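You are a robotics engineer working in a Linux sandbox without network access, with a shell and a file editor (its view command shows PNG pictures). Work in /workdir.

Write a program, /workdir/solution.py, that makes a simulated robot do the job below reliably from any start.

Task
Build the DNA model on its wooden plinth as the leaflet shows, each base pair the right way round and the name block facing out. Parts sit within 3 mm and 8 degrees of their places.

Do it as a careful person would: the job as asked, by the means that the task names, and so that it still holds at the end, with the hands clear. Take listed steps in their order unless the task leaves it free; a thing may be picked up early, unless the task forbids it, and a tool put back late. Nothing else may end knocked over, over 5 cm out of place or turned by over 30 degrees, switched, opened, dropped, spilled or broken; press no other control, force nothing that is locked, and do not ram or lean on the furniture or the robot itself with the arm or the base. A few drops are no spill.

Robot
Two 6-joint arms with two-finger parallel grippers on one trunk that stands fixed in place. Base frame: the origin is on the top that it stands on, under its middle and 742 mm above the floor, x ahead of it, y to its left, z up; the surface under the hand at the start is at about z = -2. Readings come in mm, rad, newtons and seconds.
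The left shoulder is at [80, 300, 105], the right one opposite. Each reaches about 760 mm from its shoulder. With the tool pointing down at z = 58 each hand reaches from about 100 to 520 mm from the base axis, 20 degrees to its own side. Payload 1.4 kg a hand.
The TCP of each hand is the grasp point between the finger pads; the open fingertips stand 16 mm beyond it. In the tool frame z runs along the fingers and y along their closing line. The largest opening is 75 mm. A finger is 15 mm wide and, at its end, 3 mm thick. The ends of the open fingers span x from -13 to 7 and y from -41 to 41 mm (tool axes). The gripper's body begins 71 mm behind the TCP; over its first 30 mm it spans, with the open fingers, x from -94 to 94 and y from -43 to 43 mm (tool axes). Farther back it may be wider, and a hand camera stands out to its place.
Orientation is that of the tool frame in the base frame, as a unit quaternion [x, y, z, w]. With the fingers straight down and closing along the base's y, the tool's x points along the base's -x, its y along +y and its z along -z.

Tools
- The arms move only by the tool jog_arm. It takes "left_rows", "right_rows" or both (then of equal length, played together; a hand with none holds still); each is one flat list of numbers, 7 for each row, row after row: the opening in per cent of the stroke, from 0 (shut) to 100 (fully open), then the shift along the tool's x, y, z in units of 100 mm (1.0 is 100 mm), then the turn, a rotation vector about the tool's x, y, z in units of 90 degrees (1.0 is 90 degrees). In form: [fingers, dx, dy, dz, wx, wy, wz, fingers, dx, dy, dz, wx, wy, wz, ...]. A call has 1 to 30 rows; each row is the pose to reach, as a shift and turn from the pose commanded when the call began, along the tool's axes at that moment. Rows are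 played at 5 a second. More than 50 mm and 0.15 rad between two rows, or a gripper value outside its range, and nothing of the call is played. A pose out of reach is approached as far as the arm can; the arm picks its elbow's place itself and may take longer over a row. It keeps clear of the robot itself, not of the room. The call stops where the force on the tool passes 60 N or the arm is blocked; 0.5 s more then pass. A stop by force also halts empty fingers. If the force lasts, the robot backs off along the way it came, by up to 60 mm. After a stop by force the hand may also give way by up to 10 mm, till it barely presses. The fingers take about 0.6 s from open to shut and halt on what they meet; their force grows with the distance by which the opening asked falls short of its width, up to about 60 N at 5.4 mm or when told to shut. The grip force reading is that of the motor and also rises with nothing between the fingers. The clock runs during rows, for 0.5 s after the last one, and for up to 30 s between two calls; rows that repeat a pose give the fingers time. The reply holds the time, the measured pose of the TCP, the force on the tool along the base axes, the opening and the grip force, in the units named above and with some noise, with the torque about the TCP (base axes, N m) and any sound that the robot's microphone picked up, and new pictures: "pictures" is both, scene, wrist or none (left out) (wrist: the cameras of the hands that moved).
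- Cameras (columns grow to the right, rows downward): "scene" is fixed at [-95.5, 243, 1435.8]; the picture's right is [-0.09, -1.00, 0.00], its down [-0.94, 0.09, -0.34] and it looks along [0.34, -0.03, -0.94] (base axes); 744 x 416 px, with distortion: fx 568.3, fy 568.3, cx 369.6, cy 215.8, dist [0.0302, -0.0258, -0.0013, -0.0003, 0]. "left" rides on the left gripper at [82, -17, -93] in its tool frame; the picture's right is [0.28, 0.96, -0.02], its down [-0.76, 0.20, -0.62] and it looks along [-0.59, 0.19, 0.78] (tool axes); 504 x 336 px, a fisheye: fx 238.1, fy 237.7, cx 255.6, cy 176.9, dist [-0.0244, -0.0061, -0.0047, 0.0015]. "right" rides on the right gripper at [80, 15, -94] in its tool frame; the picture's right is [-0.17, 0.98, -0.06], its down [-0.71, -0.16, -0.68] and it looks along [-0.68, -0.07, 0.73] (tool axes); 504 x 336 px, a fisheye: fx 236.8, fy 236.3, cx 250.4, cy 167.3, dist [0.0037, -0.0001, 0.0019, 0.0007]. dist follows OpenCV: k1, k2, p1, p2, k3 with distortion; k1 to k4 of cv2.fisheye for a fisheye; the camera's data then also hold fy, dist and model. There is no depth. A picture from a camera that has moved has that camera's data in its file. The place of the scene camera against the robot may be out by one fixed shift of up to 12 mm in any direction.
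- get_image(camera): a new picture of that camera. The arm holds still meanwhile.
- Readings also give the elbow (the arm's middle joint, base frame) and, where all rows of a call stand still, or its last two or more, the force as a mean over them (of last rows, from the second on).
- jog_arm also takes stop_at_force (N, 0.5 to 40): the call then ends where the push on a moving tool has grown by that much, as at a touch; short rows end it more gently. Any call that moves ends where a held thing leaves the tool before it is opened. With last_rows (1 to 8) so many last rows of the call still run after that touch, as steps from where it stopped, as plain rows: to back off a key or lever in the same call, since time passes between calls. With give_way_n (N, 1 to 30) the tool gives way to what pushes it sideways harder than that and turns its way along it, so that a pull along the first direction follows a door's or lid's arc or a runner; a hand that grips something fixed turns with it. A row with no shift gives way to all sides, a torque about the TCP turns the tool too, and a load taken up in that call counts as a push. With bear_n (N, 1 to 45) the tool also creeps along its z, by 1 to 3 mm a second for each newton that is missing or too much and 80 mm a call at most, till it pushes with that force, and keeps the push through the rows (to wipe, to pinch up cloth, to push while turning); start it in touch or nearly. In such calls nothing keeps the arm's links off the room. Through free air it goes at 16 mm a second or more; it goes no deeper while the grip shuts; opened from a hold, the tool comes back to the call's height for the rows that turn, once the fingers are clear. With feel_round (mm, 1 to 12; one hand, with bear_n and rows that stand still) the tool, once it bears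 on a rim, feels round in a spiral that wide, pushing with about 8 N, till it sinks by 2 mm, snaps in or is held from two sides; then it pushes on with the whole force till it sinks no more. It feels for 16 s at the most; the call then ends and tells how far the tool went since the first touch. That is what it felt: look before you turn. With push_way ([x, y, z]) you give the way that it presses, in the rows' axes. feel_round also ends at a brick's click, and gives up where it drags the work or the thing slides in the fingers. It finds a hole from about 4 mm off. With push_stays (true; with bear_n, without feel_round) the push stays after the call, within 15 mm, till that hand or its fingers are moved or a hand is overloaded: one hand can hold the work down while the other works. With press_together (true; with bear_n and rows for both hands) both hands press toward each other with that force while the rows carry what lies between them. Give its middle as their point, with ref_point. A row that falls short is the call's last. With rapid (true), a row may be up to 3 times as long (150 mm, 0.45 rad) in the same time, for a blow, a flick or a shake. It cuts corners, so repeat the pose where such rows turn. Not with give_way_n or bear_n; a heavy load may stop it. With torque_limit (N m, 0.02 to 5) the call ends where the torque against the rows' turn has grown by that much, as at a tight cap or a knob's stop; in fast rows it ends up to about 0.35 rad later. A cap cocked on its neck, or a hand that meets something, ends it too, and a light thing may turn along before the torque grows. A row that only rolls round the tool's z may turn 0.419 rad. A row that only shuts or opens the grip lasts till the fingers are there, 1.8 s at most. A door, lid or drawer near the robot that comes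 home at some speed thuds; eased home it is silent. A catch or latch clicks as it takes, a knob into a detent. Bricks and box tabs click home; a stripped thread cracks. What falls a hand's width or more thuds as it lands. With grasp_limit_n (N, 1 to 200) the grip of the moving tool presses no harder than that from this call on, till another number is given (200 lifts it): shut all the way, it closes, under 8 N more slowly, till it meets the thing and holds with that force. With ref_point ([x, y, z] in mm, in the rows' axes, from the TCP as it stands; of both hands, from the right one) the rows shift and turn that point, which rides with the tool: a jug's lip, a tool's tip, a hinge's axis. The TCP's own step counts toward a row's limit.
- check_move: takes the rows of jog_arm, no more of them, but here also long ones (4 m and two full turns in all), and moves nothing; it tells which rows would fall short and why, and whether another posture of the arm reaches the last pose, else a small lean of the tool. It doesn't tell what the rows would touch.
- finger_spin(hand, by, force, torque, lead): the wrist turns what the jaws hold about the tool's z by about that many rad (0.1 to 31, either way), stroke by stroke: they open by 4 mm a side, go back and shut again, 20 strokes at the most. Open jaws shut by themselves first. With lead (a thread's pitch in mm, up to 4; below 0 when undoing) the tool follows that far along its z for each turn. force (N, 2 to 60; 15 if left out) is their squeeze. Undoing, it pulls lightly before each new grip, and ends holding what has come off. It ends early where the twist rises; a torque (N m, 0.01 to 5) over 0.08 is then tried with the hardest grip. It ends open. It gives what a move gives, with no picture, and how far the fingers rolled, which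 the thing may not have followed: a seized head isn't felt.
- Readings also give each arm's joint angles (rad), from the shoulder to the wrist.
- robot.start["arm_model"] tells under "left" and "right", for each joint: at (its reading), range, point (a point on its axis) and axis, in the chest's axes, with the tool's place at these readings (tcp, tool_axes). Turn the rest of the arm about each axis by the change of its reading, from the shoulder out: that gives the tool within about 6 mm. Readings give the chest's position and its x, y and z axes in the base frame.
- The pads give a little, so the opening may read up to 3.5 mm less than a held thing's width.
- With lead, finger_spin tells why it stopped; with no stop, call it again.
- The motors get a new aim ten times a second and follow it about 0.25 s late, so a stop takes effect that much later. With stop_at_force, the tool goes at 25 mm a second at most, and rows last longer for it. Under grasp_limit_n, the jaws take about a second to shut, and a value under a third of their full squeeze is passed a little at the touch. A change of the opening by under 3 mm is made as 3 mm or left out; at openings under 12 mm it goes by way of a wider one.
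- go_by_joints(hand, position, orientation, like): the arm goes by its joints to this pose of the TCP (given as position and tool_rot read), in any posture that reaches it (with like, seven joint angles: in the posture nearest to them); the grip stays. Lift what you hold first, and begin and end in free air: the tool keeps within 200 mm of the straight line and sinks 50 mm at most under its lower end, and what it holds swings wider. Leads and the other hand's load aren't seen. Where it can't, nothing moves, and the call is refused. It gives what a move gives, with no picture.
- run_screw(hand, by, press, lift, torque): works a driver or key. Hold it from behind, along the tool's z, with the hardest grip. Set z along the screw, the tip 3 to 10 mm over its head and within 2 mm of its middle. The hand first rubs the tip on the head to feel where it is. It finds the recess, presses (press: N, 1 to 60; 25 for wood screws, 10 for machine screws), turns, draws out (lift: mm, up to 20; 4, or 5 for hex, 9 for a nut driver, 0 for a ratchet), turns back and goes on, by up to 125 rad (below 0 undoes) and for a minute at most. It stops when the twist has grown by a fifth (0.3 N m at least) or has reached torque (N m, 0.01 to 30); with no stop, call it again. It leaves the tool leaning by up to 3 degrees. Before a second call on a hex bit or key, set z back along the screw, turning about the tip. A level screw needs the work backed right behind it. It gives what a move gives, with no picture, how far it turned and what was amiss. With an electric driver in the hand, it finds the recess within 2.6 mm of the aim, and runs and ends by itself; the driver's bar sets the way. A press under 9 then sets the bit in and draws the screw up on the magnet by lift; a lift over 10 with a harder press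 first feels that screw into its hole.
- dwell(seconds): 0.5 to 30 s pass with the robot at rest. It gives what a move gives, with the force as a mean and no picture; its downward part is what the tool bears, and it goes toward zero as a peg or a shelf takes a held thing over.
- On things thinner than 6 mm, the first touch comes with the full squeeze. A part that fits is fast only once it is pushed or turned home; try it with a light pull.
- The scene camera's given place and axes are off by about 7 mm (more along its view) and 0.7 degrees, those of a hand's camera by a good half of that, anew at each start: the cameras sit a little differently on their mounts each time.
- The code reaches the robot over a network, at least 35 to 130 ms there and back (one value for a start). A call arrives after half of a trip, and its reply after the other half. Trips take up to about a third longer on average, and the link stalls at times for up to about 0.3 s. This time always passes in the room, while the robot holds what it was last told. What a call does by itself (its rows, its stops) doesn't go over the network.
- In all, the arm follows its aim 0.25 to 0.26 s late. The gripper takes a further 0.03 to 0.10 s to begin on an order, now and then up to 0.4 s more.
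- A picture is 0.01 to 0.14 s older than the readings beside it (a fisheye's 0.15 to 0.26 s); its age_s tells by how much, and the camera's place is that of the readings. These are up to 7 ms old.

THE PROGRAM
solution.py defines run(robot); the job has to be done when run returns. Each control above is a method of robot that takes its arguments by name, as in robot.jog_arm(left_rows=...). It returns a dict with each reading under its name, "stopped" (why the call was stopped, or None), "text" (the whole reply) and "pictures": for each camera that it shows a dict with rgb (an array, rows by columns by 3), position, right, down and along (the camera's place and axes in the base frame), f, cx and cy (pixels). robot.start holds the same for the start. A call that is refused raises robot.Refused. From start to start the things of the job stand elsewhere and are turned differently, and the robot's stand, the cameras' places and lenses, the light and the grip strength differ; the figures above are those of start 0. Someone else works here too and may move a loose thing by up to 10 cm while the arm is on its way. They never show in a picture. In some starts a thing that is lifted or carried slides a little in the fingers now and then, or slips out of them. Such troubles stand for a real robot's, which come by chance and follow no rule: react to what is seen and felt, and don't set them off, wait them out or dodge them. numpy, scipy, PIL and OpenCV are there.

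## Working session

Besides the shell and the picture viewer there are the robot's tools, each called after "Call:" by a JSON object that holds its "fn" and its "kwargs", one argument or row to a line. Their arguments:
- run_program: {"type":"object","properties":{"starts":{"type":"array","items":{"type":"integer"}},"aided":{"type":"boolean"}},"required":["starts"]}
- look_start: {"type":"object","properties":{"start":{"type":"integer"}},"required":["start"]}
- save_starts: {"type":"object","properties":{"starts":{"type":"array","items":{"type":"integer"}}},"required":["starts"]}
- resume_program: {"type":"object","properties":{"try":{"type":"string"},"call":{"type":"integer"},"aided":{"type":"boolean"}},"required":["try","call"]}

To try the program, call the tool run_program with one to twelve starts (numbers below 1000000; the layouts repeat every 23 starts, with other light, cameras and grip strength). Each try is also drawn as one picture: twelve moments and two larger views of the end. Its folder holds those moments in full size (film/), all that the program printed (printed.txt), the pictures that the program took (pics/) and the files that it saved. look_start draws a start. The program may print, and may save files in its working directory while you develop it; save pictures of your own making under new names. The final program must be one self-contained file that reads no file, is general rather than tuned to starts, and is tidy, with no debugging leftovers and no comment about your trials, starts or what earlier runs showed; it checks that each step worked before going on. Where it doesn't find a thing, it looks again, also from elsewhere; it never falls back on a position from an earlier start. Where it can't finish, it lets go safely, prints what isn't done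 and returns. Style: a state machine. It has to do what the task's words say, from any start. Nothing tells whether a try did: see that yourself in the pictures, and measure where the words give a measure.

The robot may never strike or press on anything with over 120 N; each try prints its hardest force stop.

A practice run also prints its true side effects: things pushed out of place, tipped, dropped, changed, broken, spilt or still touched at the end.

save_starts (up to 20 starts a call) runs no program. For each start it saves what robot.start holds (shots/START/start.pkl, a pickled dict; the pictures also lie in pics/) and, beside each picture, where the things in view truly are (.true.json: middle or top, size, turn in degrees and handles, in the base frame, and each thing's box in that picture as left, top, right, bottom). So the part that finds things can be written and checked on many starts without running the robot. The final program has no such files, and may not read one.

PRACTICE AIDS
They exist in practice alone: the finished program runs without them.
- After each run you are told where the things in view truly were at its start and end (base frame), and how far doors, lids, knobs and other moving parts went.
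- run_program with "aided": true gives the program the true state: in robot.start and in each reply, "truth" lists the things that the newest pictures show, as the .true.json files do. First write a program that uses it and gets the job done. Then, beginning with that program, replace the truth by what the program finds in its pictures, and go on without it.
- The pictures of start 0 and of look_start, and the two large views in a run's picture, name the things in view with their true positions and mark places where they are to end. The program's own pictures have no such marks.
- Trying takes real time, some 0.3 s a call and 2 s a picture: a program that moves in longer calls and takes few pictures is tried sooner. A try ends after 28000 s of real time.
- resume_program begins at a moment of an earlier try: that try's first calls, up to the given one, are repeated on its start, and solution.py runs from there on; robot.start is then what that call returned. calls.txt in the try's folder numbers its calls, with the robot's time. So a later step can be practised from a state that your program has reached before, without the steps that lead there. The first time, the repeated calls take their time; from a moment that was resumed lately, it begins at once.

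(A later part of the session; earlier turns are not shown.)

```bash
cd /workdir && cat src/i_look.py
```

```text
# ---------------------------------------------------------------------------
# Bringing the belief up to date with a picture
# ---------------------------------------------------------------------------


class Look:
    """Fits what is known to one picture, finds what is new in it and drops what has gone."""

    FARTHEST = 520.0

    def __init__(self, world, hand, data):
        self.world, self.hand, self.belief = world, hand, world.belief
        self.picture = Picture(data)
        hand.white = self.picture.balance(hand.camera.pose(), hand.white)
        self.masks = colour_masks(self.picture.rgb)
        self.fits, self.misfits = {}, {}
        for finger in hand.fingers:
            if finger.sightings < 8 and hand.arm.gap > 30:
                self.track(finger)
        self.track_parts(3.0)
        if self.is_bewildered():
            self.belief.loosen(hand.jaws, 5 * hand.WOBBLE)
            self.track_parts(12.0)
        self.discover(PLINTH)
        if world.sought:
            self.discount_known_colours()
        for kind in KINDS[1:]:
            self.discover(kind)
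        self.track_parts(8.0)
        for part in [part for part in self.misfits if part in world.parts and self.is_gone(part)]:
            world.lose(part)
        for part in world.parts:
            if part in self.fits and part.parent is world.table and not part.top_known:
                self.find_top(part)
        self.read, self.seen_scene = hand.arm.read, self.scene()[1]

    def camera(self):
        """Where the picture was taken from, by all that is known now."""
        return self.hand.chain(self.read)[0] @ self.hand.camera.local

    def sample(self, places, grounds=(TABLE,)):
        """How well each of a grid of places is seen against one of these grounds, and its colour."""
        materials = self.picture.materials(self.seen_scene, 4)
        free = sum(cv2.erode(np.float32(materials == ground), np.ones((3, 3), np.uint8)) for ground in grounds)
        seen = apply(inverse(self.camera()), places).astype(np.float32)
        pixels = self.picture.pixels(seen).astype(np.float32)
        weight = cv2.remap(free, pixels / 4 - 0.5, None, cv2.INTER_NEAREST)
        return weight * np.minimum(1.0, 400 / np.linalg.norm(seen, axis=-1)) ** 2, self.picture.sample(pixels)

    def size_of(self, body):
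        return 1.0 if body in self.hand.fingers else self.world.size

    def scene(self):
        """The bodies that may show, and their entries for tracing."""
        back = inverse(self.hand.camera.pose())
        bodies = self.hand.fingers + self.world.parts
        return bodies, [(body.shape, back @ body.pose(), self.size_of(body)) for body in bodies]

    def expect(self, body, size, local=np.eye(4)):
        """The pose in the camera at which a model of that size covers the body, and its Jacobian."""
        place = body.pose() @ local
        T = inverse(self.hand.camera.pose()) @ place
        jacobian = adjoint(inverse(place)) @ (body.jacobian() - self.hand.camera.jacobian())
        if body not in self.hand.fingers:
            T[:3, 3] *= size / self.world.size
            jacobian[:3] *= size / self.world.size
            jacobian[:3, self.world.scale.slot[0]] = -T[:3, 3] @ T[:3, :3] / self.world.size
        return T, jacobian

    def doubt(self, body, local=np.eye(4)):
        T, jacobian = self.expect(body, self.size_of(body), local)
        return T, jacobian @ self.belief.covariance @ jacobian.T

    def blur(self, T, covariance):
        """By how many pixels a body's expected place in the picture may be off."""
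        sight = unit(T[:3, 3] @ T[:3, :3])
        across = np.trace(covariance[:3, :3]) - sight @ covariance[:3, :3] @ sight
        mm = np.sqrt(across / 2 + 600 * np.trace(covariance[3:, 3:]))
        return mm * self.picture.focal[0] / np.linalg.norm(T[:3, 3])

    def take(self, body, fit):
        self.belief.absorb(lambda: self.expect(body, fit.size), fit.pose, fit.information, fit.pull)
        self.fits[body] = fit
        body.sightings += 1

    def track(self, body):
        T, covariance = self.doubt(body)
        bodies, scene = self.scene()
        setting = self.picture, scene, bodies.index(body), self.hand.camera.pose()[2, :3]
        fit = Fit(*setting, covariance, hunt=self.blur(T, covariance) > 2.0)
        pale, held = body.shape is BLOCK.shape, body is self.world.load_of(self.hand)
        # The held block hardly shows against its frame, whose edges could pass for a slide in the fingers.
        least, least_slid = (0.33, 0.72) if pale and held else (0.45, 0.45) if pale or held else (0.58, 0.58)
        if body is self.world.handled:
            leeway = self.world.leeway(body, 3, 5)
            slid = Fit(*setting, covariance + leeway, hunt=True)
            if slid.quality > max(fit.quality + 0.08, least_slid):
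                DEBUG("slid", body.kind.name, fit.quality, slid.quality, to_twist(inverse(T) @ slid.pose))
                self.belief.widen(body, leeway)
                fit, covariance = slid, covariance + leeway
        drift = to_twist(inverse(T) @ fit.pose)
        if fit.quality >= least and drift @ np.linalg.solve(covariance, drift) < 40:
            self.take(body, fit)
        else:
            self.misfits[body] = fit

    def track_parts(self, most_blur):
        eye = self.hand.camera.pose()[:3, 3]
        for part in sorted(self.world.parts, key=lambda p: np.linalg.norm(p.pose()[:3, 3] - eye)):
            T, covariance = self.doubt(part)
            if (part not in self.fits and part.parent is not self.world.other(self.hand).jaws
                    and np.linalg.norm(T[:3, 3]) < self.FARTHEST
                    and self.picture.inside(self.picture.pixels(T[:3, 3]), -20)
                    and (part is self.world.handled or self.blur(T, covariance) < most_blur)):
                self.track(part)

    def evidence(self, part):
        """How much of the picture speaks for the part being where it is believed, less what speaks against."""
        fit = self.fits.get(part) or self.misfits.get(part)
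        return (fit.quality - 0.45) * fit.count if fit else 0.0

    def is_bewildered(self):
        """Whether so little fits that it is the hand which is not where it is believed to be."""
        fitting, unfitting = (sum(fit.count for body, fit in fits.items() if body.parent is not self.hand.jaws)
                              for fits in (self.fits, self.misfits))
        return unfitting > 100 + 2 * fitting

    def backdrop(self, kind=None):
        """The scene's entries that can be relied on while looking for a part of this kind."""
        def is_sure(body):
            if kind is PLINTH and body.parent is self.world.plinth:
                body = body.parent
            return body in self.fits or body.parent is not self.world.table

        return [entry for body, entry in zip(*self.scene()) if is_sure(body)]

    def shown(self, part, points):
        """The pixels of points of a part, and whether the part should show there."""
        bodies, scene = self.scene()
        seen = apply(scene[bodies.index(part)][1], points * self.world.size)
        pixels = self.picture.pixels(seen)
        return pixels, self.picture.inside(pixels) & (trace(scene, unit(seen))[1] == bodies.index(part))

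    def is_gone(self, part):
        """Whether bare table shows where a loose part should be."""
        if part in self.fits or part.parent is not self.world.table or part.kind is PLINTH:
            return False
        if part.kind is BLOCK:
            return self.misfits[part].count > 110 and self.misfits[part].quality < 0.3
        pixels, shown = self.shown(part, part.shape.spots)
        column, row = pixels[shown].round().astype(int).T
        return shown.mean() > 0.5 and self.masks[TABLE][row, column].mean() > 0.65

    def find_top(self, pair):
        """Tells a pair's top, where that shows plainly, by the white letter on its shorter base."""
        eye = apply(inverse(pair.pose()), self.hand.camera.pose()[:3, 3])
        patch = np.mgrid[-33:-20, -6:7, 0:1].reshape(3, -1).T + UP * PAIR_HEIGHT * (eye[2] > 0)
        pixels, shown = self.shown(pair, patch)
        contrast = self.picture.sample(pixels[None])[0, :, 0 if pair.kind is PAIR_GC else 2].std()
        lettered, blank = contrast > 0.12, contrast < 0.06 and np.linalg.norm(eye) < 340
        if shown.all() and abs(unit(eye)[2]) > 0.45 and (lettered or blank):
            pair.top_known = True
            if lettered != (eye[2] > 0):
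                DEBUG("face down", contrast, eye)
                self.world.turn_over(pair, turn(x=np.pi))

    def discount_known_colours(self):
        """Makes a colour count for little wherever a known body would show it."""
        painted = PAINT[self.picture.materials(self.backdrop(), 3)].astype(np.float32)
        for material, mask in colour_masks(cv2.resize(painted, tuple(self.picture.size))).items():
            if material != TABLE:
                known = cv2.dilate(mask.astype(np.uint8), np.ones((5, 5), np.uint8))
                self.masks[material] = self.masks[material] * (1 - 0.7 * known)

    def agreement(self, shape, places, swell=1.0):
        """For each pose, the share of the shape's spots that the picture shows in their colour."""
        spots = (shape.spots + (swell - 1) * (shape.spots - shape.spots.mean(0))) * self.world.size
        pixels = self.picture.pixels(apply(inverse(self.hand.camera.pose()) @ places, spots))
        column, row = pixels.round().astype(int).clip(0, self.picture.size - 1).transpose(2, 0, 1)
        framed = self.picture.inside(pixels, 0)
        shares = [np.where(framed, self.masks[material][row, column], 0.3)[:, shape.spot_materials == material].mean(1)
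                  for material in np.unique(shape.spot_materials)]
        return np.mean(shares, axis=0)

    def patches(self, kind, level):
        """For each patch of colour that no known body explains: which point of a part it would be, and its ray."""
        for material, anchor, least_area, most_area in kind.patches:
            mask = cv2.morphologyEx(self.masks[material].astype(np.uint8), cv2.MORPH_OPEN,
                                    np.ones((3, 3), np.uint8))
            count, numbers, stats, middles = cv2.connectedComponentsWithStats(mask)
            for number in 1 + np.argsort(-stats[1:, cv2.CC_STAT_AREA]):
                camera, size = self.hand.camera.pose(), self.world.size
                ray = camera[:3, :3] @ self.picture.rays(middles[number])
                far = (level + anchor[2] * size - camera[2, 3]) / ray[2]
                area = stats[number, cv2.CC_STAT_AREA] * (far / self.picture.focal[0]) ** 2
                place = (camera[:3, 3] + far * ray)[:2]
                if not (0 < far < self.FARTHEST and ray[2] < -0.3 and least_area < area < most_area
                        and self.world.is_open([place])[0]
                        and (level < self.world.floor + PLINTH_TOP or np.linalg.norm(place - self.world.peak()[:2]) < 90)):
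                    continue
                pixels = np.argwhere(numbers == number)[:, ::-1]
                behind = trace(self.backdrop(kind), self.picture.rays(pixels[::1 + len(pixels) // 40]))[3]
                if np.mean(behind == material if self.may_be_astray(kind) else behind != TABLE) <= 0.4:
                    yield np.multiply(anchor, size), ray

    def may_be_astray(self, kind):
        return kind in self.world.sought and kind is not PLINTH

    def resting(self, kind, turns, anchor, ray, levels):
        """The poses of a part that is turned so, rests on these levels and has its anchor on the ray."""
        eye, beads = self.hand.camera.pose()[:3, 3], kind.shape.beads(6) * self.world.size
        heights = levels - (turns[:, 2] @ (beads[:, :3] - anchor).T - beads[:, 3]).min(1)
        return poses(turns, eye + np.outer((heights - eye[2]) / ray[2], ray) - turns @ anchor)

    def fit_standing(self, kind, anchor, ray):
        options = self.resting(kind, about(2, np.arange(0, 360, 4) * DEG), anchor, ray, self.world.floor)
        shares = self.agreement(kind.shape, options)
        if shares.max() <= 0.4:
            return None
        guess = options[sum(np.roll(shares, k) for k in range(-2, 3)).argmax()]
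        return self.fit_plinth(guess) if kind is PLINTH else self.fit_new(kind, guess, 3, 0.1 if kind is CAP else 4)

    def fit_tumbled(self, kind, anchor, ray, level):
        """Tries a part in all attitudes: first its colours, for each roll about its length, then its edges."""
        chance, guesses = np.random.default_rng(0), []
        for roll in np.arange(-45, 91 if kind in PAIRS else 271, 45) * DEG:
            tries = chance.normal((0, 0, roll, 0), (9, 0.45, 0.2, 14), (1500, 4))
            for reach in (1.0, 0.6, 0.3, 0.0):
                turns = about(2, tries[:, 0]) @ about(1, tries[:, 1]) @ about(0, tries[:, 2])
                options = self.resting(kind, turns, anchor, ray, level + np.abs(tries[:, 3]))
                options[:, :3, 3] += chance.normal(0, 1.5, (len(tries), 3))
                shares = self.agreement(kind.shape, options) - 0.4 * self.agreement(kind.shape, options, 1.3)
                tries = np.repeat(tries[np.argsort(-shares)[:12]], 25, axis=0)
                tries += reach * chance.normal(0, (0.06, 0.12, 0.15, 5), tries.shape)
            guesses.append((shares.max(), options[shares.argmax()]))
        guesses = sorted(guesses, key=lambda guess: -guess[0])[:4]
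        return max((self.fit_freely(kind, guess) for share, guess in guesses if share > 0.35),
                   key=Fit.merit, default=None)

    def fit_freely(self, kind, guess):
        camera, scene, fits = self.hand.camera.pose(), self.backdrop(kind), []
        T = inverse(camera) @ guess
        for leeway in (1.0, 0.5):
            sight = np.r_[unit(T[:3, 3] @ T[:3, :3]), 0, 0, 0]
            loose = leeway ** 2 * (np.diag(spread(2, (12, 5, 5)) ** 2) + np.outer(sight, sight) * 8 ** 2)
            fits.append(Fit(self.picture, scene + [(kind.shape, T, self.world.size)], len(scene),
                            camera[2, :3], loose, hunt=True))
            T = fits[-1].pose
        return max(fits, key=Fit.merit)

    def fit_new(self, kind, guess, mm, degrees):
        T, covariance = self.doubt(self.world.table, inverse(self.world.table.pose()) @ guess)
        sight = unit(T[:3, 3] @ T[:3, :3])
        loose = np.diag(spread((mm, mm, 0.3), (0.2, 0.2, degrees)) ** 2)
        loose[3:5, 3:5] += covariance[3:5, 3:5]
        loose[:3, :3] += np.outer(sight, sight) * covariance[2, 2] / sight[2] ** 2
        riders = [part for part in self.world.parts if kind is PLINTH and part.parent is self.world.plinth]
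        scene = self.backdrop(kind) + [(part.shape, T @ part.local, self.world.size) for part in riders]
        return Fit(self.picture, scene + [(kind.shape, T, self.world.size)], len(scene),
                   self.hand.camera.pose()[2, :3], loose, hunt=True)

    def fit_plinth(self, guess):
        """Finds the square slab, then its quarter turn; None where the picture does not tell that."""
        for leeway in ((14, 8), (1, 1)):
            fits = [self.fit_new(PLINTH, guess @ turn(z=k * np.pi / 2), *leeway) for k in range(4)]
            slab = self.hand.camera.pose() @ max(fits, key=lambda fit: fit.quality).pose
            guess = shift(*slab[:3, 3]) @ turn(z=yaw_of(slab))
        fits = [fit for fit in fits if fit.merit() > max(map(Fit.merit, fits)) - 20]
        if self.world.plinth:
            believed = self.doubt(self.world.plinth)[0]
            return min(fits, key=lambda fit: abs(yaw_of(inverse(believed) @ fit.pose)))
        return fits[0] if len(fits) == 1 else None

    def discover(self, kind):
        """Finds parts that stand on the table; one that is missed may also lie tumbled, even on the model."""
        floor, top = self.world.floor, self.world.peak()[2] - RISE
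        for level in (floor, top) if self.may_be_astray(kind) and top > floor else (floor,):
            for anchor, ray in self.patches(kind, level):
                fit = self.fit_standing(kind, anchor, ray)
                if fit and (fit.quality < 0.8 or fit.count < (120 if kind is PLINTH else 20)):
                    fit = None
                tumbled = self.may_be_astray(kind) and self.fit_tumbled(kind, anchor, ray, level)
                if tumbled and tumbled.count > 50 and tumbled.quality > (fit.quality + 0.06 if fit else 0.75):
                    self.admit(kind, tumbled, astray=True)
                elif fit:
                    self.admit(kind, fit)

    def admit(self, kind, fit, astray=False):
        """Takes a fit for the known part that it matches, or else for a new one."""
        options = []
        for part in self.world.loose(kind):
            T, jacobian = self.expect(part, fit.size)
            yaw = yaw_of(inverse(T) @ fit.pose)
            turned = fit.turned(wrap(yaw, kind.symmetry) - yaw)
            drift = to_twist(inverse(T) @ turned.pose)
            covariance = jacobian @ self.belief.covariance @ jacobian.T + turned.covariance
            options.append((drift @ np.linalg.solve(covariance, drift), np.linalg.norm(drift[:3]),
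                            part, turned))
        if options and min(options, key=lambda o: o[0])[0] < 40:
            _, _, part, turned = min(options, key=lambda o: o[0])
            if part not in self.fits:
                self.take(part, turned)
            return
        for _, distance, part, _ in options:
            if distance < 25:
                if part in self.fits:
                    return
                if kind is not PLINTH:
                    self.world.lose(part)
        self.take(self.world.add(kind, self.hand.camera.pose() @ fit.pose, astray), fit)
```

```bash
cd /workdir && cat src/j_leaflet.py src/k_room.py
```

```text
# ---------------------------------------------------------------------------
# What takes several pictures to find: the leaflet's board and the pale name block
# ---------------------------------------------------------------------------

BOARD_LEAN = 30 * DEG
BOARD = Shape([(np.array(rectangle(0, 190, -200, 200, 0) + rectangle(143, 150, -200, 200, 250)), WHITE)])
# Its coloured drawings, to the left of its middle and up its slope.
DRAWINGS = np.array([(152, 216), (74, 209), (-2, 206), (-75, 202), (-150, 198), (154, 117), (78, 115),
                     (2, 115), (-75, 114), (-151, 112), (157, 29), (78, 25), (-16, 36), (-131, 48)])


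def colourfulness(rgb):
    return (5.3 - 6 * rgb.min(-1) / np.maximum(rgb.max(-1), 0.05)).clip(0, 1)


def find_leaflet(world, looks):
    """The board's pose and size that put colour on its drawings and none beside them."""
    side = np.r_[DRAWINGS[:, 0], DRAWINGS[:, 0] + 39, DRAWINGS[:, 0] - 39]
    slope = np.tile(DRAWINGS[:, 1], 3)
    probes = np.c_[slope * np.sin(BOARD_LEAN), side, slope * np.cos(BOARD_LEAN)]
    weights = np.repeat([1.0, -0.5, -0.5], len(DRAWINGS)) / len(DRAWINGS)
    corner, cell, counts = np.array([300, -620, world.floor]), 8.0, np.array([80, 155, 30])
    cells = corner + cell * np.indices(counts).reshape(3, counts[0], -1).transpose(1, 2, 0)
    colour, views = 0.0, 1.0
    for look in looks:
        seen, rgb = look.sample(cells)
        colour, views = colour + seen * colourfulness(rgb), views + seen
    colour = (colour / views).reshape(counts)

    chance = np.random.default_rng(0)
    guesses = chance.uniform((380, -400, -0.45, 0.9), (700, 400, 0.45, 1.2), (60000, 4))
    for reach in (8, 5, 3, 0):
        T = poses(about(2, guesses[:, 2]), np.c_[guesses[:, :2], np.full(len(guesses), corner[2])])
        places = (apply(T, probes * guesses[:, 3, None, None]) - corner) / cell
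        scores = map_coordinates(colour, places.transpose(2, 0, 1), order=1) @ weights
        best = np.argsort(-scores)[:60]
        found = (T[best[0]], guesses[best[0], 3], scores[best[0]])
        guesses = np.repeat(guesses[best], 50, axis=0)
        guesses += chance.normal(size=guesses.shape) * reach * (1, 1, 0.005, 0.004)
    return found


def block_guesses(world, looks, count, height=0.0):
    """The places where edges like those of the name block's top show best, and how well.

    With a height over the table, only places on or against the plinth count.
    """
    cell, size, level = 1.5, world.size, world.floor + height
    corner = np.array([0, -850, level + BLOCK.shape.high[2] * size])
    cells = corner + cell * np.indices((480, 1130, 1))[..., 0].transpose(1, 2, 0)
    edges, views = np.zeros(cells.shape[:2], complex), np.full(cells.shape[:2], 0.7)
    for look in looks:
        middle = (look.camera()[:2, 3] - corner[:2]) / cell
        near = tuple(slice(max(int(m - 340), 0), int(m + 340)) for m in middle)
        seen, rgb = look.sample(cells[near], (TABLE, WOOD) if height else (TABLE,))
        shade = np.log(cv2.GaussianBlur(rgb.mean(2), (0, 0), 0.7).clip(0.05))
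        slope = cv2.Sobel(shade, -1, 0, 1) / 8 + 1j * cv2.Sobel(shade, -1, 1, 0) / 8
        pale = cv2.erode((1 - colourfulness(rgb)) * (shade > -1.4), np.ones((5, 5), np.uint8))
        edges[near] += seen * (1.0 if height else pale) * slope ** 2 / (np.abs(slope) ** 2 + 0.05 ** 2)
        views[near] += seen
    edges /= views
    half = BLOCK.shape.high[:2] * size
    offsets = cell * (np.indices((65, 65)).transpose(1, 2, 0) - 32)
    best, best_yaw = np.zeros(views.shape), np.zeros(views.shape)
    for yaw in np.arange(0, 180, 4) * DEG:
        outside, score = np.abs(offsets @ about(2, yaw)[:2, :2]) - half, 1.0
        along = (edges * np.exp(-2j * yaw)).real.astype(np.float32)
        for axis, evidence in enumerate((along, -along)):
            line = np.exp(-(outside[..., axis] / 1.5) ** 2)
            edge = line * (outside[..., 1 - axis] < -1)
            blank = line * (np.abs(outside[..., 1 - axis] - 9) < 4) + 0.1 * (outside.max(2) < -4.5)
            shown = cv2.filter2D(evidence.clip(0), -1, edge / edge.sum() - blank / blank.sum())
            score = score * np.sqrt(shown.clip(0))
        best, best_yaw = np.maximum(best, score), np.where(score > best, yaw, best_yaw)
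    best *= (np.linalg.norm(cells - world.plinth.pose()[:3, 3], axis=2) < 130 if height
             else world.is_open(cells[..., :2].reshape(-1, 2)).reshape(best.shape))
    for _ in range(count):
        peak = np.unravel_index(best.argmax(), best.shape)
        yield shift(*cells[peak][:2], level) @ turn(z=best_yaw[peak]), best[peak]
        best[np.linalg.norm(cells - cells[peak], axis=2) < 14] = 0.0


def fallen_block_guesses(world, look):
    """The same for a block that may lie on any side, and on or against the plinth."""
    _, half_width, block_height = BLOCK.shape.high * world.size
    for height in (0.0, PLINTH_TOP / 2, PLINTH_TOP):
        for guess, score in block_guesses(world, [look], 3 if height else 6, height):
            for T in (guess, guess @ shift(0, block_height / 2, half_width) @ turn(x=np.pi / 2)):
                yield look.camera() @ look.fit_freely(BLOCK, T).pose, min(score, 0.15)


def find_block(world, looks, guesses):
    """The guess at the name block's pose that the pictures bear out best, or None."""
    found, best = None, 0.035
    loose = np.diag(spread((1.5, 1.5, 0.5), (0.2, 0.2, 2)) ** 2)
    for guess, score in guesses:
        if BOARD.distance(apply(inverse(world.leaflet[0]), guess[None, :3, 3]) / world.leaflet[1]) < 20:
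            continue
        fits = [Fit(look.picture, [(BLOCK.shape, inverse(look.camera()) @ guess, world.size), *look.seen_scene],
                    0, look.camera()[2, :3], loose) for look in looks]
        score *= sum((fit.quality - 0.4) * fit.count for fit in fits) / (30 + sum(fit.count for fit in fits))
        DEBUG("block guess", guess[:3, 3], tilt_of(guess) / DEG, 100 * score)
        if score > best:
            found, best = guess, score
    return found


# The strokes of the name on the block, in half millimetres.
NAME = ([(8, 1), (8, 18), (16, 18), (21, 13), (21, 6), (16, 1), (8, 1)], [(27, 18), (27, 1), (39, 18), (39, 1)],
        [(45, 18), (53, 1), (61, 18)], [(48, 12), (58, 12)])


def lettering(look, block):
    """The broad side (-1 or 1) that the block turns to the camera, and how the name stands on it.

    That is 1 for upright, -1 for upside down, 0 for a blank side and None where the picture leaves a doubt.
    """
    def strokes(shade, blur):
        shade = cv2.GaussianBlur(shade.astype(np.float32), (0, 0), blur)
        return shade - cv2.blur(shade, (13, 1))

    eye = apply(inverse(block.pose()), look.hand.camera.pose()[:3, 3])
    side = np.sign(eye[1])
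    x, z = np.meshgrid(-side * np.arange(-30, 30, 0.5), np.arange(18.5, 0, -0.5))
    pixels, shown = look.shown(block, np.c_[x.ravel(), np.full(x.size, side * BLOCK.shape.high[1]), z.ravel()])
    face = strokes(np.log(look.picture.sample(pixels.reshape(*x.shape, 2)).mean(2).clip(0.02)), 1.2)
    name = strokes(cv2.polylines(np.ones((20, 70)), [np.array(line) for line in NAME], False, 0, 2), 1.9)
    matches = {way: (cv2.matchTemplate(face[::way, ::way][:30], name, cv2.TM_CCOEFF_NORMED).clip(0)
                     * cv2.matchTemplate(face[::way, ::way][:30], name, cv2.TM_CCOEFF)).max() / (name ** 2).sum()
               for way in (1, -1)}
    way, match = max(matches.items(), key=lambda item: item[1])
    plain_to_see = shown.mean() > 0.8 and abs(eye[1]) * 190 ** 2 > 0.25 * np.linalg.norm(eye) ** 3
    DEBUG("lettering", side, float(matches[1]), float(matches[-1]), shown.mean(), eye)
    return side, way if match > 0.15 else 0 if match < 0.05 and plain_to_see else None


def slot_in(look, cap):
    """The turn of the slot in the cap's underside, and how well a dark slot matches the picture."""
    T, size = inverse(look.hand.camera.pose()) @ cap.pose(), look.world.size
    grid = np.mgrid[-26:26.1:0.5, -26:26.1:0.5, 0:1][..., 0].transpose(1, 2, 0)
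    shade = look.picture.sample(look.picture.pixels(apply(T, grid * size))).mean(2)
    shade = cv2.GaussianBlur(shade.astype(float), (0, 0), 1.2)
    face = grid[26:-26, 26:-26]
    disc = (np.linalg.norm(face, axis=2) < 12.5) / (np.linalg.norm(face, axis=2) < 12.5).sum()
    variance = cv2.filter2D(shade ** 2, -1, disc) - cv2.filter2D(shade, -1, disc) ** 2
    matches = {}
    for yaw in np.arange(-90, 90, 2) * DEG:
        outside = ((np.abs(face @ about(2, yaw))[..., :2] - (8.3, 5.4)).max(2) / 0.8).clip(-1, 1)
        pattern = outside - (outside * disc).sum()
        match = cv2.filter2D(shade, -1, pattern * disc) / np.sqrt((pattern ** 2 * disc).sum() * (variance + 1e-5))
        matches[yaw] = match[26:-26, 26:-26].max()
    return max(matches.items(), key=lambda item: item[1])


# ---------------------------------------------------------------------------
# Room to move
# ---------------------------------------------------------------------------


def string(start, end, radius, count):
    """Balls (x, y, z, radius) from one point to another; the points may be arrays of points."""
    shares = np.linspace(0, 1, count)[:, None]
    points = np.asarray(start, float)[..., None, :] * (1 - shares) + np.asarray(end)[..., None, :] * shares
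    return np.concatenate([points, np.full(points.shape[:-1] + (1,), float(radius))], -1)


MAST = Shape([(lathe((50, 0), (50, 50), (44, 85), (30, 112)), BLACK), (rod((-8, 0, 100), (-155, 0, 600), 27), BLACK)])
ARM_FOOT = Shape([(box(-42, 42, -106, 106, 0, 64), BLACK), (lathe((50, 0), (60, 110), (54, 150), (30, 170)), BLACK)])
WHOLE_HELIX = Shape([(lathe((66, PLINTH_HUB), (66, 235)), PURPLE)])
GRIPPER_BODY = np.vstack([string((x, -33, -80), (x, 33, -80), 19, 4) for x in (-14, -34, -54, -74)]
                         + [string((-44, 0, -110), (-44, 0, -166), 38, 3)])


def hand_beads(hand, gap, spacing):
    """Balls that cover the gripper and its camera, in the jaws' frame."""
    camera = hand.camera.local[:3, 3]
    return np.vstack([GRIPPER_BODY, string((-10, 0, -118), camera - 12 * UP, 14, 5),
                      np.r_[camera + (6, 0, -10), 25]]
                     + [FINGERS[side].beads(spacing) + (0, side * gap / 2, 0, 0) for side in FINGERS])


def carried(T, beads):
    radii = np.broadcast_to(beads[:, 3:], T.shape[:-2] + (len(beads), 1))
    return np.concatenate([apply(T, beads[:, :3]), radii], -1)


def arm_beads(hand, postures, riders):
    """Balls that cover the arm in each posture, with those that ride on its jaws."""
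    T, points, axes = hand.chain(postures)
    _, shoulder, elbow, wrist, centre, _ = np.moveaxis(points, -2, 0)
    along = unit(wrist - elbow)
    crook = elbow + 14 * along + 58 * np.cross(along, axes[..., 2, :])
    return np.concatenate([string(0.35 * shoulder + 0.65 * elbow, elbow, 50, 4), string(crook, wrist, 44, 9),
                           string(wrist, centre - 45 * axes[..., 4, :], 40, 3), carried(T, riders)], -2)


class Room:
    """All that one hand has to keep clear of."""

    def __init__(self, world, hand, ignore=None, other_at_rest=False, model_built=False):
        self.hand, self.floor = hand, world.floor
        self.things = [(part.shape, part.pose(), world.size) for part in world.parts
                       if part is not ignore and part.parent is not hand.jaws]
        self.trunk = [(MAST, np.eye(4), 1.0)] + [(ARM_FOOT, shift(*each.arm.kin.base[:2]), 1.0) for each in world.hands]
        if world.leaflet:
            self.things.append((BOARD, world.leaflet[0] @ shift(-10), world.leaflet[1]))
        if model_built and world.plinth:
            self.things.append((WHOLE_HELIX, world.plinth.pose(), world.size))
        self.peak = world.peak()
        other = world.other(hand)
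        self.other = arm_beads(other, other.rest if other_at_rest else other.arm.read,
                               hand_beads(other, other.arm.gap, 40))

    def clearance(self, beads, enough, things=None):
        """For each row of balls, the least gap to the other arm or any thing, up to what is enough."""
        least = np.full(len(beads), float(enough))
        rows, flat = np.repeat(np.arange(len(beads)), beads.shape[1]), beads.reshape(-1, 4)
        low, high = (flat[:, :3] - flat[:, 3:]).min(0), (flat[:, :3] + flat[:, 3:]).max(0)
        for shape, T, size in things or self.things + self.trunk:
            if np.linalg.norm(T[:3, 3] - T[:3, 3].clip(low, high)) > shape.reach * size + enough:
                continue
            local = apply(inverse(T), flat[:, :3]) / size
            outside = np.linalg.norm(local - local.clip(shape.low, shape.high), axis=1)
            near = np.flatnonzero(outside * size - flat[:, 3] < least[rows])
            if len(near):
                gaps = np.maximum(shape.distance(local[near]), outside[near] - 1e3 * (outside[near] == 0))
                np.minimum.at(least, rows[near], gaps * size - flat[near, 3])
        gaps = (cdist(flat[:, :3], self.other[:, :3]) - self.other[:, 3]).min(1) - flat[:, 3]
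        return np.minimum(least, gaps.reshape(beads.shape[:2]).min(1) - 25)

    def headroom(self, beads):
        """The gap to the table; the corners of the arm's motors stand out of their large balls."""
        return (beads[..., 2] - beads[..., 3] - 40 * (beads[..., 3] >= 40)).min(-1) - self.floor

    def berth(self, beads):
        """The gap to a wide column round the helix, which the least touch may topple."""
        outside = np.linalg.norm(beads[..., :2] - self.peak[:2], axis=-1) - 88
        return (np.maximum(outside, beads[..., 2] - self.peak[2]) - beads[..., 3]).min(-1)

    def gaps(self, postures, riders, enough):
        """For each posture: the clearance, the height over any part that may lie unseen, and the berth."""
        beads = arm_beads(self.hand, postures, riders)
        return np.c_[self.clearance(beads, enough), self.headroom(beads) - 22, self.berth(beads)]


class Route:
    """Seeks a smooth way for an arm to a goal posture.

    A way is a Bezier curve in bearing, radius, height and the share of the hand's turn.
    """

    LOWEST, HIGHEST = (-2.4, 20, 0, 0), (2.4, 680, 520, 1)

    def __init__(self, room, goal, riders, margin):
        self.room, self.hand, self.riders, self.margin = room, room.hand, riders, margin
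        self.ends = np.array([self.hand.arm.aim, goal])
        jaws = self.hand.chain(self.ends)[0]
        x, y = (jaws[:, :2, 3] - self.hand.arm.kin.base[:2]).T
        self.start, self.end = np.c_[np.arctan2(y, x), np.hypot(x, y), jaws[:, 2, 3], (0, 1)]
        self.attitude, change = jaws[0, :3, :3], jaws[1, :3, :3] @ jaws[0, :3, :3].T
        by_joints = np.diff(self.ends[:, 0] - self.ends[:, 5])[0]
        yaw = np.arctan2(change[1, 0] - change[0, 1], change[0, 0] + change[1, 1])
        self.yaw = by_joints + wrap(yaw - by_joints)
        self.tilt = rotation_vector(about(2, -self.yaw) @ change)
        self.gaps_at_ends = room.gaps(self.ends, riders, self.margin)

    def curve(self, handles):
        """Points along a curve at even distances, and those distances."""
        t = np.linspace(0, 1, 100)[:, None]
        fine = ((1 - t) ** 3 * self.start + t ** 3 * self.end
                + 3 * t * (1 - t) * ((1 - t) * handles[0] + t * handles[1]))
        steps = np.diff(fine, axis=0) * (1, 1, 1, 100 * (abs(self.yaw) + np.linalg.norm(self.tilt)))
        steps[:, 0] *= fine[1:, 1]
        gone = np.r_[0, np.cumsum(np.linalg.norm(steps, axis=1) + 1e-6)]
        marks = np.linspace(0, gone[-1], int(gone[-1] / 15) + 2)
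        return np.array([np.interp(marks, gone, column) for column in fine.T]), marks

    def postures(self, bearing, radius, z, share):
        kin = self.hand.arm.kin
        R = about(2, self.yaw * share) @ Rotation.from_rotvec(np.outer(share, self.tilt)).as_matrix()
        p = np.c_[kin.base[0] + radius * np.cos(bearing), kin.base[1] + radius * np.sin(bearing), z]
        return self.hand.posture_for(poses(R @ self.attitude, p))[0].clip(
            np.minimum(kin.low + 0.04, self.ends.min(0)), np.maximum(kin.high - 0.04, self.ends.max(0)))

    def weigh(self, handles, to_beat):
        """A way's cost, whether it is safe, and its postures. Short, low and roomy ways are cheap."""
        points, marks = self.curve(handles)
        cost = marks[-1] * (1 + points[2].mean() / 200)
        if cost > to_beat:
            return np.inf, False, None
        postures = self.postures(*points)
        if np.abs(np.diff(postures, axis=0)).max() > 0.5 or postures[:, 2].min() < 0.1:
            return np.inf, False, None
        from_ends = np.array([marks, marks[::-1]])[..., None]
        wanted = (self.gaps_at_ends[:, None] + from_ends * (0.3, 0.3, 0.1)).min(0).clip(None, self.margin)
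        lack = (wanted - self.room.gaps(postures, self.riders, self.margin)).clip(0)
        return cost + (lack ** 2).sum(0) @ (10, 10, 2), (lack <= 1 + 0.3 * wanted.clip(0))[:, :2].all(), postures

    def find(self, chance):
        """The postures of the best way found, or None."""
        handles = self.start + np.c_[[1 / 3, 2 / 3]] * (self.end - self.start)
        least, safe, postures = self.weigh(handles, np.inf)
        for trial in range(700):
            if safe and trial >= 90:
                break
            stir = chance.normal(0, (0.2, 70, 60, 0.4), (2, 4))
            if trial < 30 or (trial % 2 and not safe):
                detour = stir + (0, chance.normal(-50, 160), chance.exponential(150), 0)
                tried = self.start + np.sort(chance.uniform(-0.4, 1.4, (2, 1)).clip(0, 1), 0) * (self.end - self.start)
                tried += chance.uniform() * detour
            else:
                tried = handles + chance.uniform(0.1, 0.7) * stir
            tried = tried.clip(self.LOWEST, self.HIGHEST)
            outcome = self.weigh(tried, least if safe else np.inf)
            if (not outcome[1], outcome[0]) < (not safe, least):
                handles, (least, safe, postures) = tried, outcome
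        DEBUG("route", trial, np.r_[self.gaps_at_ends[:, 2], self.room.gaps(postures, self.riders, 18).min(0)].round()) if postures is not None and (trial > 90 or self.room.gaps(postures, self.riders, 18)[:, 2].min() < min(16, *self.gaps_at_ends[:, 2]) - 8) else 0
        return [*postures[1:-1], self.ends[1]] if safe else None
```

```bash
cd /workdir && cat src/l_plan.py
```

```text
# ---------------------------------------------------------------------------
# Choosing the part, the hand and the grip
# ---------------------------------------------------------------------------

LEANS = np.arange(-45, 46, 5) * DEG
JAW_PLAY, MOST_ROLL = 13.0, 1.93
PICK_HOVER, SEAT_HOVER = 34.0, 18.0
BLOCKED = 1000.0


def grips_of(kind, size):
    """The jaws' poses on a part, for each of its turns and each lean about the closing line."""
    turns = about(2, np.array(list(kind.grips))[:, None] * DEG)
    grips = poses(turns @ DOWN[:3, :3] @ about(1, LEANS), np.zeros(3)) @ shift(z=-12)
    lowest = apply(grips, FINGERS[1].corners[:8])[..., 2].min(-1)
    grips[..., 2, 3] += kind.tip_height * size - lowest
    return grips


def sized(T, size):
    return pose(T, T[:3, 3] * size)


def seat_of(world, step):
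    """Where a step's part has to go on the model as it truly stands, eased toward its ideal place."""
    place = world.plinth.pose() @ sized(step.place, world.size)
    if step.under is None:
        return place
    seat = step.under.part.pose() @ sized(inverse(step.under.place) @ step.place, world.size)
    play = spread((0.6, 0.6, 0), (0, 0, 1))
    return seat @ from_twist((0.5 * to_twist(inverse(seat) @ place)).clip(-play, play))


class Move:
    """A hand takes a part with a grip, to a step's seat or else to a spot on the table.

    twin_turn: the turn after which the part looks the same and is to be put down.
    squared: the grip once the pads have shut.
    way: the direction that the hand comes from and leaves in.
    """

    def __init__(self, hand, part, grip, width, twin_turn=0.0, step=None, spot=None):
        self.hand, self.part, self.grip, self.width = hand, part, grip, width
        self.twin_turn, self.step, self.spot = twin_turn, step, spot
        self.squared, self.way, self.attempts = grip, UP, 0


def penalty(*lacks):
    """Nothing where nothing is lacking; else BLOCKED, and more the more is lacking."""
    lack = sum(np.clip(each, 0, None) for each in lacks)
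    return (lack > 0) * BLOCKED + 5 * lack


def crowding(room, postures, width):
    """What the lack of room costs for each column of postures, with the jaws open for that width."""
    def least(gaps):
        return gaps.reshape(postures.shape[:2]).min(0)

    beads = arm_beads(room.hand, postures.reshape(-1, 6), hand_beads(room.hand, width + JAW_PLAY, 7))
    # The robot guards its trunk by itself, so a grip close to it is worth asking for.
    to_trunk = least(room.clearance(beads, 18, room.trunk))
    beads[..., 3] += 5 * (beads[..., 3] > 0)
    gap = least(room.clearance(beads, 7, room.things))
    return (7 - gap) / 3 + (18 - to_trunk) / 6 + penalty(1.5 - gap, -12 - to_trunk, 1 - least(room.headroom(beads)))


def least_tipped(hand, part, size, grips, width):
    """For each grip, the pose over the table in which the hand can let go of the part most nearly upright."""
    leans = np.mgrid[-1.4:1.41:0.08, -1.4:1.41:0.08, 0:1].reshape(3, -1).T
    # Ways that may point up, in the jaws' axes and then in the part's.
    ups = np.vstack([grips[:, 2, :3], Rotation.from_rotvec(leans[np.linalg.norm(leans, axis=1) < 1.4]).apply(-UP)])
    gripper, beads = hand_beads(hand, width + JAW_PLAY, 7), part.shape.beads(10) * size
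    lowest = (ups @ gripper[:, :3].T - gripper[:, 3] - 6 * (gripper[:, 3] > 0)).min(1)
    ups = ups @ grips[:, :3, :3].transpose(0, 2, 1)
    foot = (ups @ beads[:, :3].T - beads[:, 3]).min(2)
    fall = (foot - lowest - (ups * grips[:, None, :3, 3]).sum(2)).clip(0)
    tilt = np.arccos(ups[..., 2].clip(-1, 1))
    best = np.arange(len(grips)), (tilt + (fall / 8) ** 2).argmin(1)
    turns = Rotation.from_rotvec(unit(np.cross(ups[best], UP)) * tilt[best][:, None])
    return poses(turns.as_matrix(), np.outer((fall - foot)[best], UP))


class Pinch:
    """Seeks a grip across one axis of a part's handle: from any side and, if need be, askew.

    A trial is a row of numbers from -1 to 1: the place on the handle (3), the skew (3), the turn
    about the closing line, which way round the jaws are, and how steeply the hand comes.
    """

    PAD = np.mgrid[-5:6:2, 0:1, 1:16:2].reshape(3, -1).T

    def __init__(self, world, hand, part, handle, axis):
        self.hand, self.part, self.size, self.axis = hand, part, world.size, axis
        self.middle, self.half = handle.mean(0) * world.size, np.ptp(handle, axis=0) * world.size / 2
        self.width, self.across = 2 * self.half[axis], np.arange(3) != axis
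        self.room, self.room_for_part = (Room(world, hand, ignore, other_at_rest=True) for ignore in (None, part))

    def unfold(self, trials):
        """The trials' grips, the same as the pads will square them, and the ways that the hand comes from."""
        points = self.middle + trials[:, :3] * (self.half + 2) * self.across
        skew = Rotation.from_rotvec(trials[:, 3:6] * np.abs(trials[:, 3:6]) * (0.45, 0, 0.3)).as_matrix()
        R = (np.roll(np.eye(3), self.axis - 1, axis=0) @ about(1, 3.5 * trials[:, 6])
             @ about(2, np.pi * (trials[:, 7] > 0)))
        grips, squared = (poses(turns, points) @ shift(z=-14) for turns in (R @ skew, R))
        return grips, squared, unit(UP * (1 + trials[:, 8:]) - (self.part.pose() @ grips)[:, :3, 2])

    def weigh(self, trials):
        """Best is a firm, square grip near the part's middle, with which it can be stood upright."""
        hand, shape, T = self.hand, self.part.shape, self.part.pose()
        grips, squared, ways = self.unfold(trials)
        places = poses(T[:3, :3], T[:3, 3] + np.multiply.outer((0, 7, 16, PICK_HOVER), ways))
        postures, slack = hand.posture_for(places @ grips)
        pads = np.array([apply(grips, self.PAD + (0, side * self.width / 2, 0)) for side in FINGERS])
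        met = (np.abs(pads - self.middle) < self.half)[..., self.across].all(3).mean(2).min(0)
        costs = penalty(100 * (0.06 - slack.min(0)), 100 * (np.abs(postures[..., 5]).max(0) - MOST_ROLL),
                        50 * (0.12 - met), 50 * ((T @ grips)[:, 2, 2] + 0.2))
        some = np.argsort(costs, kind="stable")[:100]
        costs += (0.8 / (met + 0.01) + 15 * ((grips - squared)[:, :3, :3] ** 2).sum((1, 2))
                  + np.abs(pads[..., 0].mean((0, 2))) / 25 + 2 * (1 + (T @ grips)[:, 2, 2])
                  + 0.2 * postures[0, :, 5] ** 2 + 5 * hand.bad_luck(T @ grips))
        tilt = tilt_of(least_tipped(hand, self.part, self.size, squared[some], self.width))
        toppling = (10 if self.part.kind is BLOCK else 4) * tilt + 20 * (tilt - 1.2).clip(0, 0.5)
        shut = apply(squared[some], hand_beads(hand, self.width + 2, 4)[:, :3]) / self.size
        fouling = 0.5 - shape.distance(shut.reshape(-1, 3)).reshape(len(some), -1).min(1)
        lying, *lifted = (self.room_for_part.clearance(carried(each, shape.beads(8) * self.size), 0)
                          for each in places[:, some])
        return trials[some], (costs[some] + toppling + penalty(fouling, *lying - lifted)
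                              + 2 * crowding(self.room, postures[:, some], self.width))

    def find(self, chance):
        """The cost and the move of the best grip found."""
        trials, costs = self.weigh(chance.uniform(-1, 1, (3000, 9)))
        for stir in (0.3, 0.3, 0.2, 0.1):
            best = trials[np.argsort(costs)[:8]]
            near = np.tile(best, (50, 1)) + chance.normal(0, stir, (400, 9)) * (1, 1, 1, 1, 1, 1, 0.2, 0, 1)
            trials, costs = self.weigh(np.vstack([best, near.clip(-1, 1)]))
        grip, squared, way = (each[costs.argmin()] for each in self.unfold(trials))
        move = Move(self.hand, self.part, grip, self.width)
        move.squared, move.way = squared, way
        DEBUG("pinch", self.hand.arm.side, self.width, costs.min(), np.arccos(-np.r_[grip[2, 2], (self.part.pose() @ grip)[2, 2]]) / DEG, to_twist(inverse(squared) @ grip)[3:] / DEG) if VERBOSE else 0
        return costs.min(), move


class Planner:
    """Weighs the ways to get on with a step. Costs are arrays over a part's grips."""

    RELAY_COST = 5.0

    def __init__(self, world):
        self.world, self.chance = world, np.random.default_rng(0)

    def costs(self, hand, kind, place, rise, hover, **room):
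        """What it costs to have the open jaws on a part at a place, from rise up to hover above it."""
        size, room = self.world.size, Room(self.world, hand, other_at_rest=True, **room)
        places = np.array([shift(z=z) @ place for z in (2.0, rise, hover)])[:, None, None]
        postures, leans = hand.reach(places, grips_of(kind, size))
        costs = (leans[1] / (2 * DEG)) ** 2 + (leans[2] / (15 * DEG)) ** 2
        costs += (LEANS / DEG / (20 if kind is BLOCK else 35)) ** 2
        costs += 0.2 * postures[1, ..., 5] ** 2 + 2 * (1.1 - postures[1, ..., 2]).clip(0)
        costs += 5 * hand.bad_luck(places[1] @ grips_of(kind, size))
        costs[(leans[:2].max(0) > 14.5 * DEG) | (np.abs(postures[..., 5]).max(0) > MOST_ROLL)] = np.inf
        for row, width in enumerate(kind.grips.values()):
            able = np.flatnonzero(costs[row] < np.inf)
            if len(able):
                costs[row, able] += crowding(room, postures[::2, row, able], width * size)
        return np.where(costs < BLOCKED, costs, np.inf)

    def pick_costs(self, hand, part, place=None, **room):
        place = part.pose() if place is None else place
        return self.costs(hand, part.kind, place, 0.0, PICK_HOVER, ignore=part, **room)

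    @staticmethod
    def twins(kind):
        """By how many of its grips' turns a part may be turned without it mattering."""
        turns = np.array(list(kind.grips)) * DEG
        return np.flatnonzero(np.abs(wrap(turns, kind.fit_symmetry)) < 0.01)

    def join(self, hand, part, pick, put, **goal):
        """The cost and the move for the best grip, given the costs at its two ends."""
        kind, twins = part.kind, self.twins(part.kind)
        costs = np.array([pick + np.roll(put, twin, axis=0) for twin in twins])
        twin, row, lean = np.unravel_index(costs.argmin(), costs.shape)
        width = list(kind.grips.values())[row] * self.world.size
        return costs.min(), Move(hand, part, grips_of(kind, self.world.size)[row, lean], width,
                                 list(kind.grips)[twins[twin]] * DEG, **goal)

    def hemmed_in(self):
        """The loose parts that no hand could take once the helix stands."""
        world = self.world
        return [part for part in world.parts if part.parent is world.table and part.kind.grips and not world.is_astray(part)
                and not any(self.pick_costs(hand, part, model_built=True).min() < 6 for hand in world.hands)]

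    def spots(self, part, hands):
        """Free poses for a part on the table, the best for these hands first."""
        world = self.world
        places = np.mgrid[120:560:20, -700:701:20].reshape(2, -1).T
        reach = cdist(places, [hand.arm.kin.base[:2] for hand in hands])
        fit = (world.is_table(places) & (np.abs(reach - 350) < 190).all(1)
               & (np.linalg.norm(places - world.plinth.pose()[:2, 3], axis=1) > 140))
        places, yaws = np.c_[places[fit], np.full(fit.sum(), world.floor)], np.arange(0, 360, 30) * DEG
        spots = poses(about(2, yaws), places[:, None]).reshape(-1, 4, 4)
        beads = np.vstack([part.shape.beads(14) * world.size, (0, 0, 8, 22)])
        room = Room(world, hands[0], part, other_at_rest=True)
        gap, space = room.clearance(carried(spots, beads), 25), room.clearance(string(places, places, 0, 1), 120)
        costs = np.repeat((((reach[fit] - 350) / 100) ** 2).sum(1) - space / 15, len(yaws)) - gap / 5
        costs += np.linalg.norm(spots[:, :3, 3] - part.pose()[:3, 3], axis=1) / 300
        costs += np.random.default_rng(part.relays).exponential(1.5, len(costs))
        return [spots[k] for k in np.argsort(costs) if gap[k] > 8]

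    def relay(self, part, picks, seats):
        """The best move to a spot from which the part can be taken on; picks and seats are by hand."""
        options = [(np.inf, None)]
        routes = sorted(((picks[a].min() + seats[b].min(), a, b) for a in picks for b in seats),
                        key=lambda route: route[0])
        for least, first, second in routes:
            if least + 1 >= min(option[0] for option in options):
                break
            for count, spot in enumerate(self.spots(part, (first, second))[:120]):
                onward = self.pick_costs(second, part, spot, model_built=True)
                cost, move = self.join(first, part, picks[first], self.pick_costs(first, part, spot), spot=spot)
                options.append((cost + self.join(second, part, onward, seats[second])[0], move))
                if min(option[0] for option in options) < least + 0.5 + count / 6:
                    break
        return min(options, key=lambda option: option[0])

    def rescue(self, part):
        """The best move that gets a part out of any plight, to put it down in the open; or None."""
        pinches = [Pinch(self.world, hand, part, handle, axis) for hand in self.world.hands
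                   for handle in part.kind.handles for axis in range(3)
                   if np.ptp(handle[:, axis]) * self.world.size < FULL_GAP - 2]
        cost, move = min((pinch.find(self.chance) for pinch in pinches), key=lambda option: option[0])
        DEBUG("rescue cost", cost)
        return move if cost < BLOCKED else None

    def refuge(self, hand, part):
        """A pose in the open where a hand can put down the part that it holds."""
        room, fingers = Room(self.world, hand), hand_beads(hand, hand.arm.gap + JAW_PLAY, 7)
        attitude = least_tipped(hand, part, self.world.size, inverse(part.local)[None], hand.arm.gap)[0]
        for spot in self.spots(part, [hand])[:600]:
            postures, leans = hand.reach(np.array([spot, shift(z=PICK_HOVER) @ spot]) @ attitude, inverse(part.local))
            beads = arm_beads(hand, postures, fingers)
            if (leans.max() < 3 * DEG and np.abs(postures[:, 5]).max() < MOST_ROLL
                    and room.headroom(beads).min() > -4 and room.clearance(beads, 16).min() > 15):
                DEBUG("refuge", spot[:2, 3], tilt_of(attitude) / DEG, attitude[2, 3])
                return spot @ attitude
        raise Setback("there is no free spot for the %s" % part.kind.name)

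    def thumb(self, step, part, force):
        """The move that presses the top of a part with a finger's outer face."""
        options = []
        ends = np.array([self.world.top_of(part, above) for above in (-6, PICK_HOVER)])
        for hand in self.world.hands:
            arm, room, fist = hand.arm, Room(self.world, hand, part, other_at_rest=True), hand_beads(hand, 0.0, 7)
            for side, yaw in itertools.product(FINGERS, np.arange(0, 360, 10) * DEG):
                grip = turn(z=yaw) @ DOWN @ turn(x=side * 80 * DEG) @ shift(3, -5 * side, -3)
                postures, leans = hand.reach(ends, grip)
                strain = arm.bearing_down(postures[0], force)
                if leans.max() > DEG or arm.kin.slack(postures[0] + np.outer((0, 1), strain)).min() < 0.08:
                    continue
                beads = arm_beads(hand, postures, fist)
                gap = min(room.clearance(beads[:, beads[0, :, 3] > 0], 25).min(), room.headroom(beads).min(),
                          4 * room.clearance(beads, 8).min())
                if gap > 5:
                    reach = np.linalg.norm(ends[0, :2, 3] - arm.kin.base[:2])
                    cost = reach / 30 + 3 * postures[0, 5] ** 2 + 15 * np.linalg.norm(strain) - gap
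                    # The robot's guard also bars an aim that lies in its own body.
                    aimed_at = carried(hand.chain(postures[:1] + strain)[0], fist)
                    cost += 30 * max(abs(postures[0, 4]) - 1.2, 0) - room.clearance(aimed_at, 30, room.trunk)[0] / 2
                    options.append((cost + 10 * hand.bad_luck(ends[0] @ grip), Move(hand, part, grip, 0.0, 0.0, step)))
        if not options:
            raise Setback("no hand can press the %s" % part.kind.name)
        DEBUG("thumb", len(options), min(option[0] for option in options))
        return min(options, key=lambda option: option[0])[1]

    def clear_away(self, part):
        picks = {hand: self.pick_costs(hand, part) for hand in self.world.hands}
        return self.relay(part, picks, {hand: np.zeros_like(picks[hand]) for hand in picks})[1]

    def supply(self, step, parts):
        """The best move of one of the parts to the step's seat, or toward it; or None."""
        world, seat = self.world, seat_of(self.world, step)
        entry = step.entry * world.size
        seats = {hand: self.costs(hand, step.kind, seat, entry - 2, entry + SEAT_HOVER) for hand in world.hands}
        picks = {part: {hand: self.pick_costs(hand, part) for hand in world.hands} for part in parts}
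        for part, hand in itertools.product(parts, world.hands):
            picks[part][hand] += np.linalg.norm((part.pose() - seat)[:2, 3]) / 300 + 2 / (1 + part.sightings)
        best = min((self.join(hand, part, picks[part][hand], seats[hand], step=step)
                    for part in parts for hand in world.hands if part.turn_known),
                   key=lambda option: option[0], default=(np.inf, None))
        ideal = min(costs.min() for costs in seats.values())
        for part in sorted(parts, key=lambda part: min(costs.min() for costs in picks[part].values())):
            surcharge = self.RELAY_COST * (1 + 3 * part.relays)
            if ideal + min(costs.min() for costs in picks[part].values()) + surcharge + 2 < best[0]:
                cost, move = self.relay(part, picks[part], seats)
                if cost + surcharge < best[0]:
                    DEBUG("relay cost", cost, "direct", best[0], "ideal", ideal)
                    return move
        DEBUG("direct cost", best[0], "ideal", ideal)
        return best[1] if best[0] < np.inf else None
```

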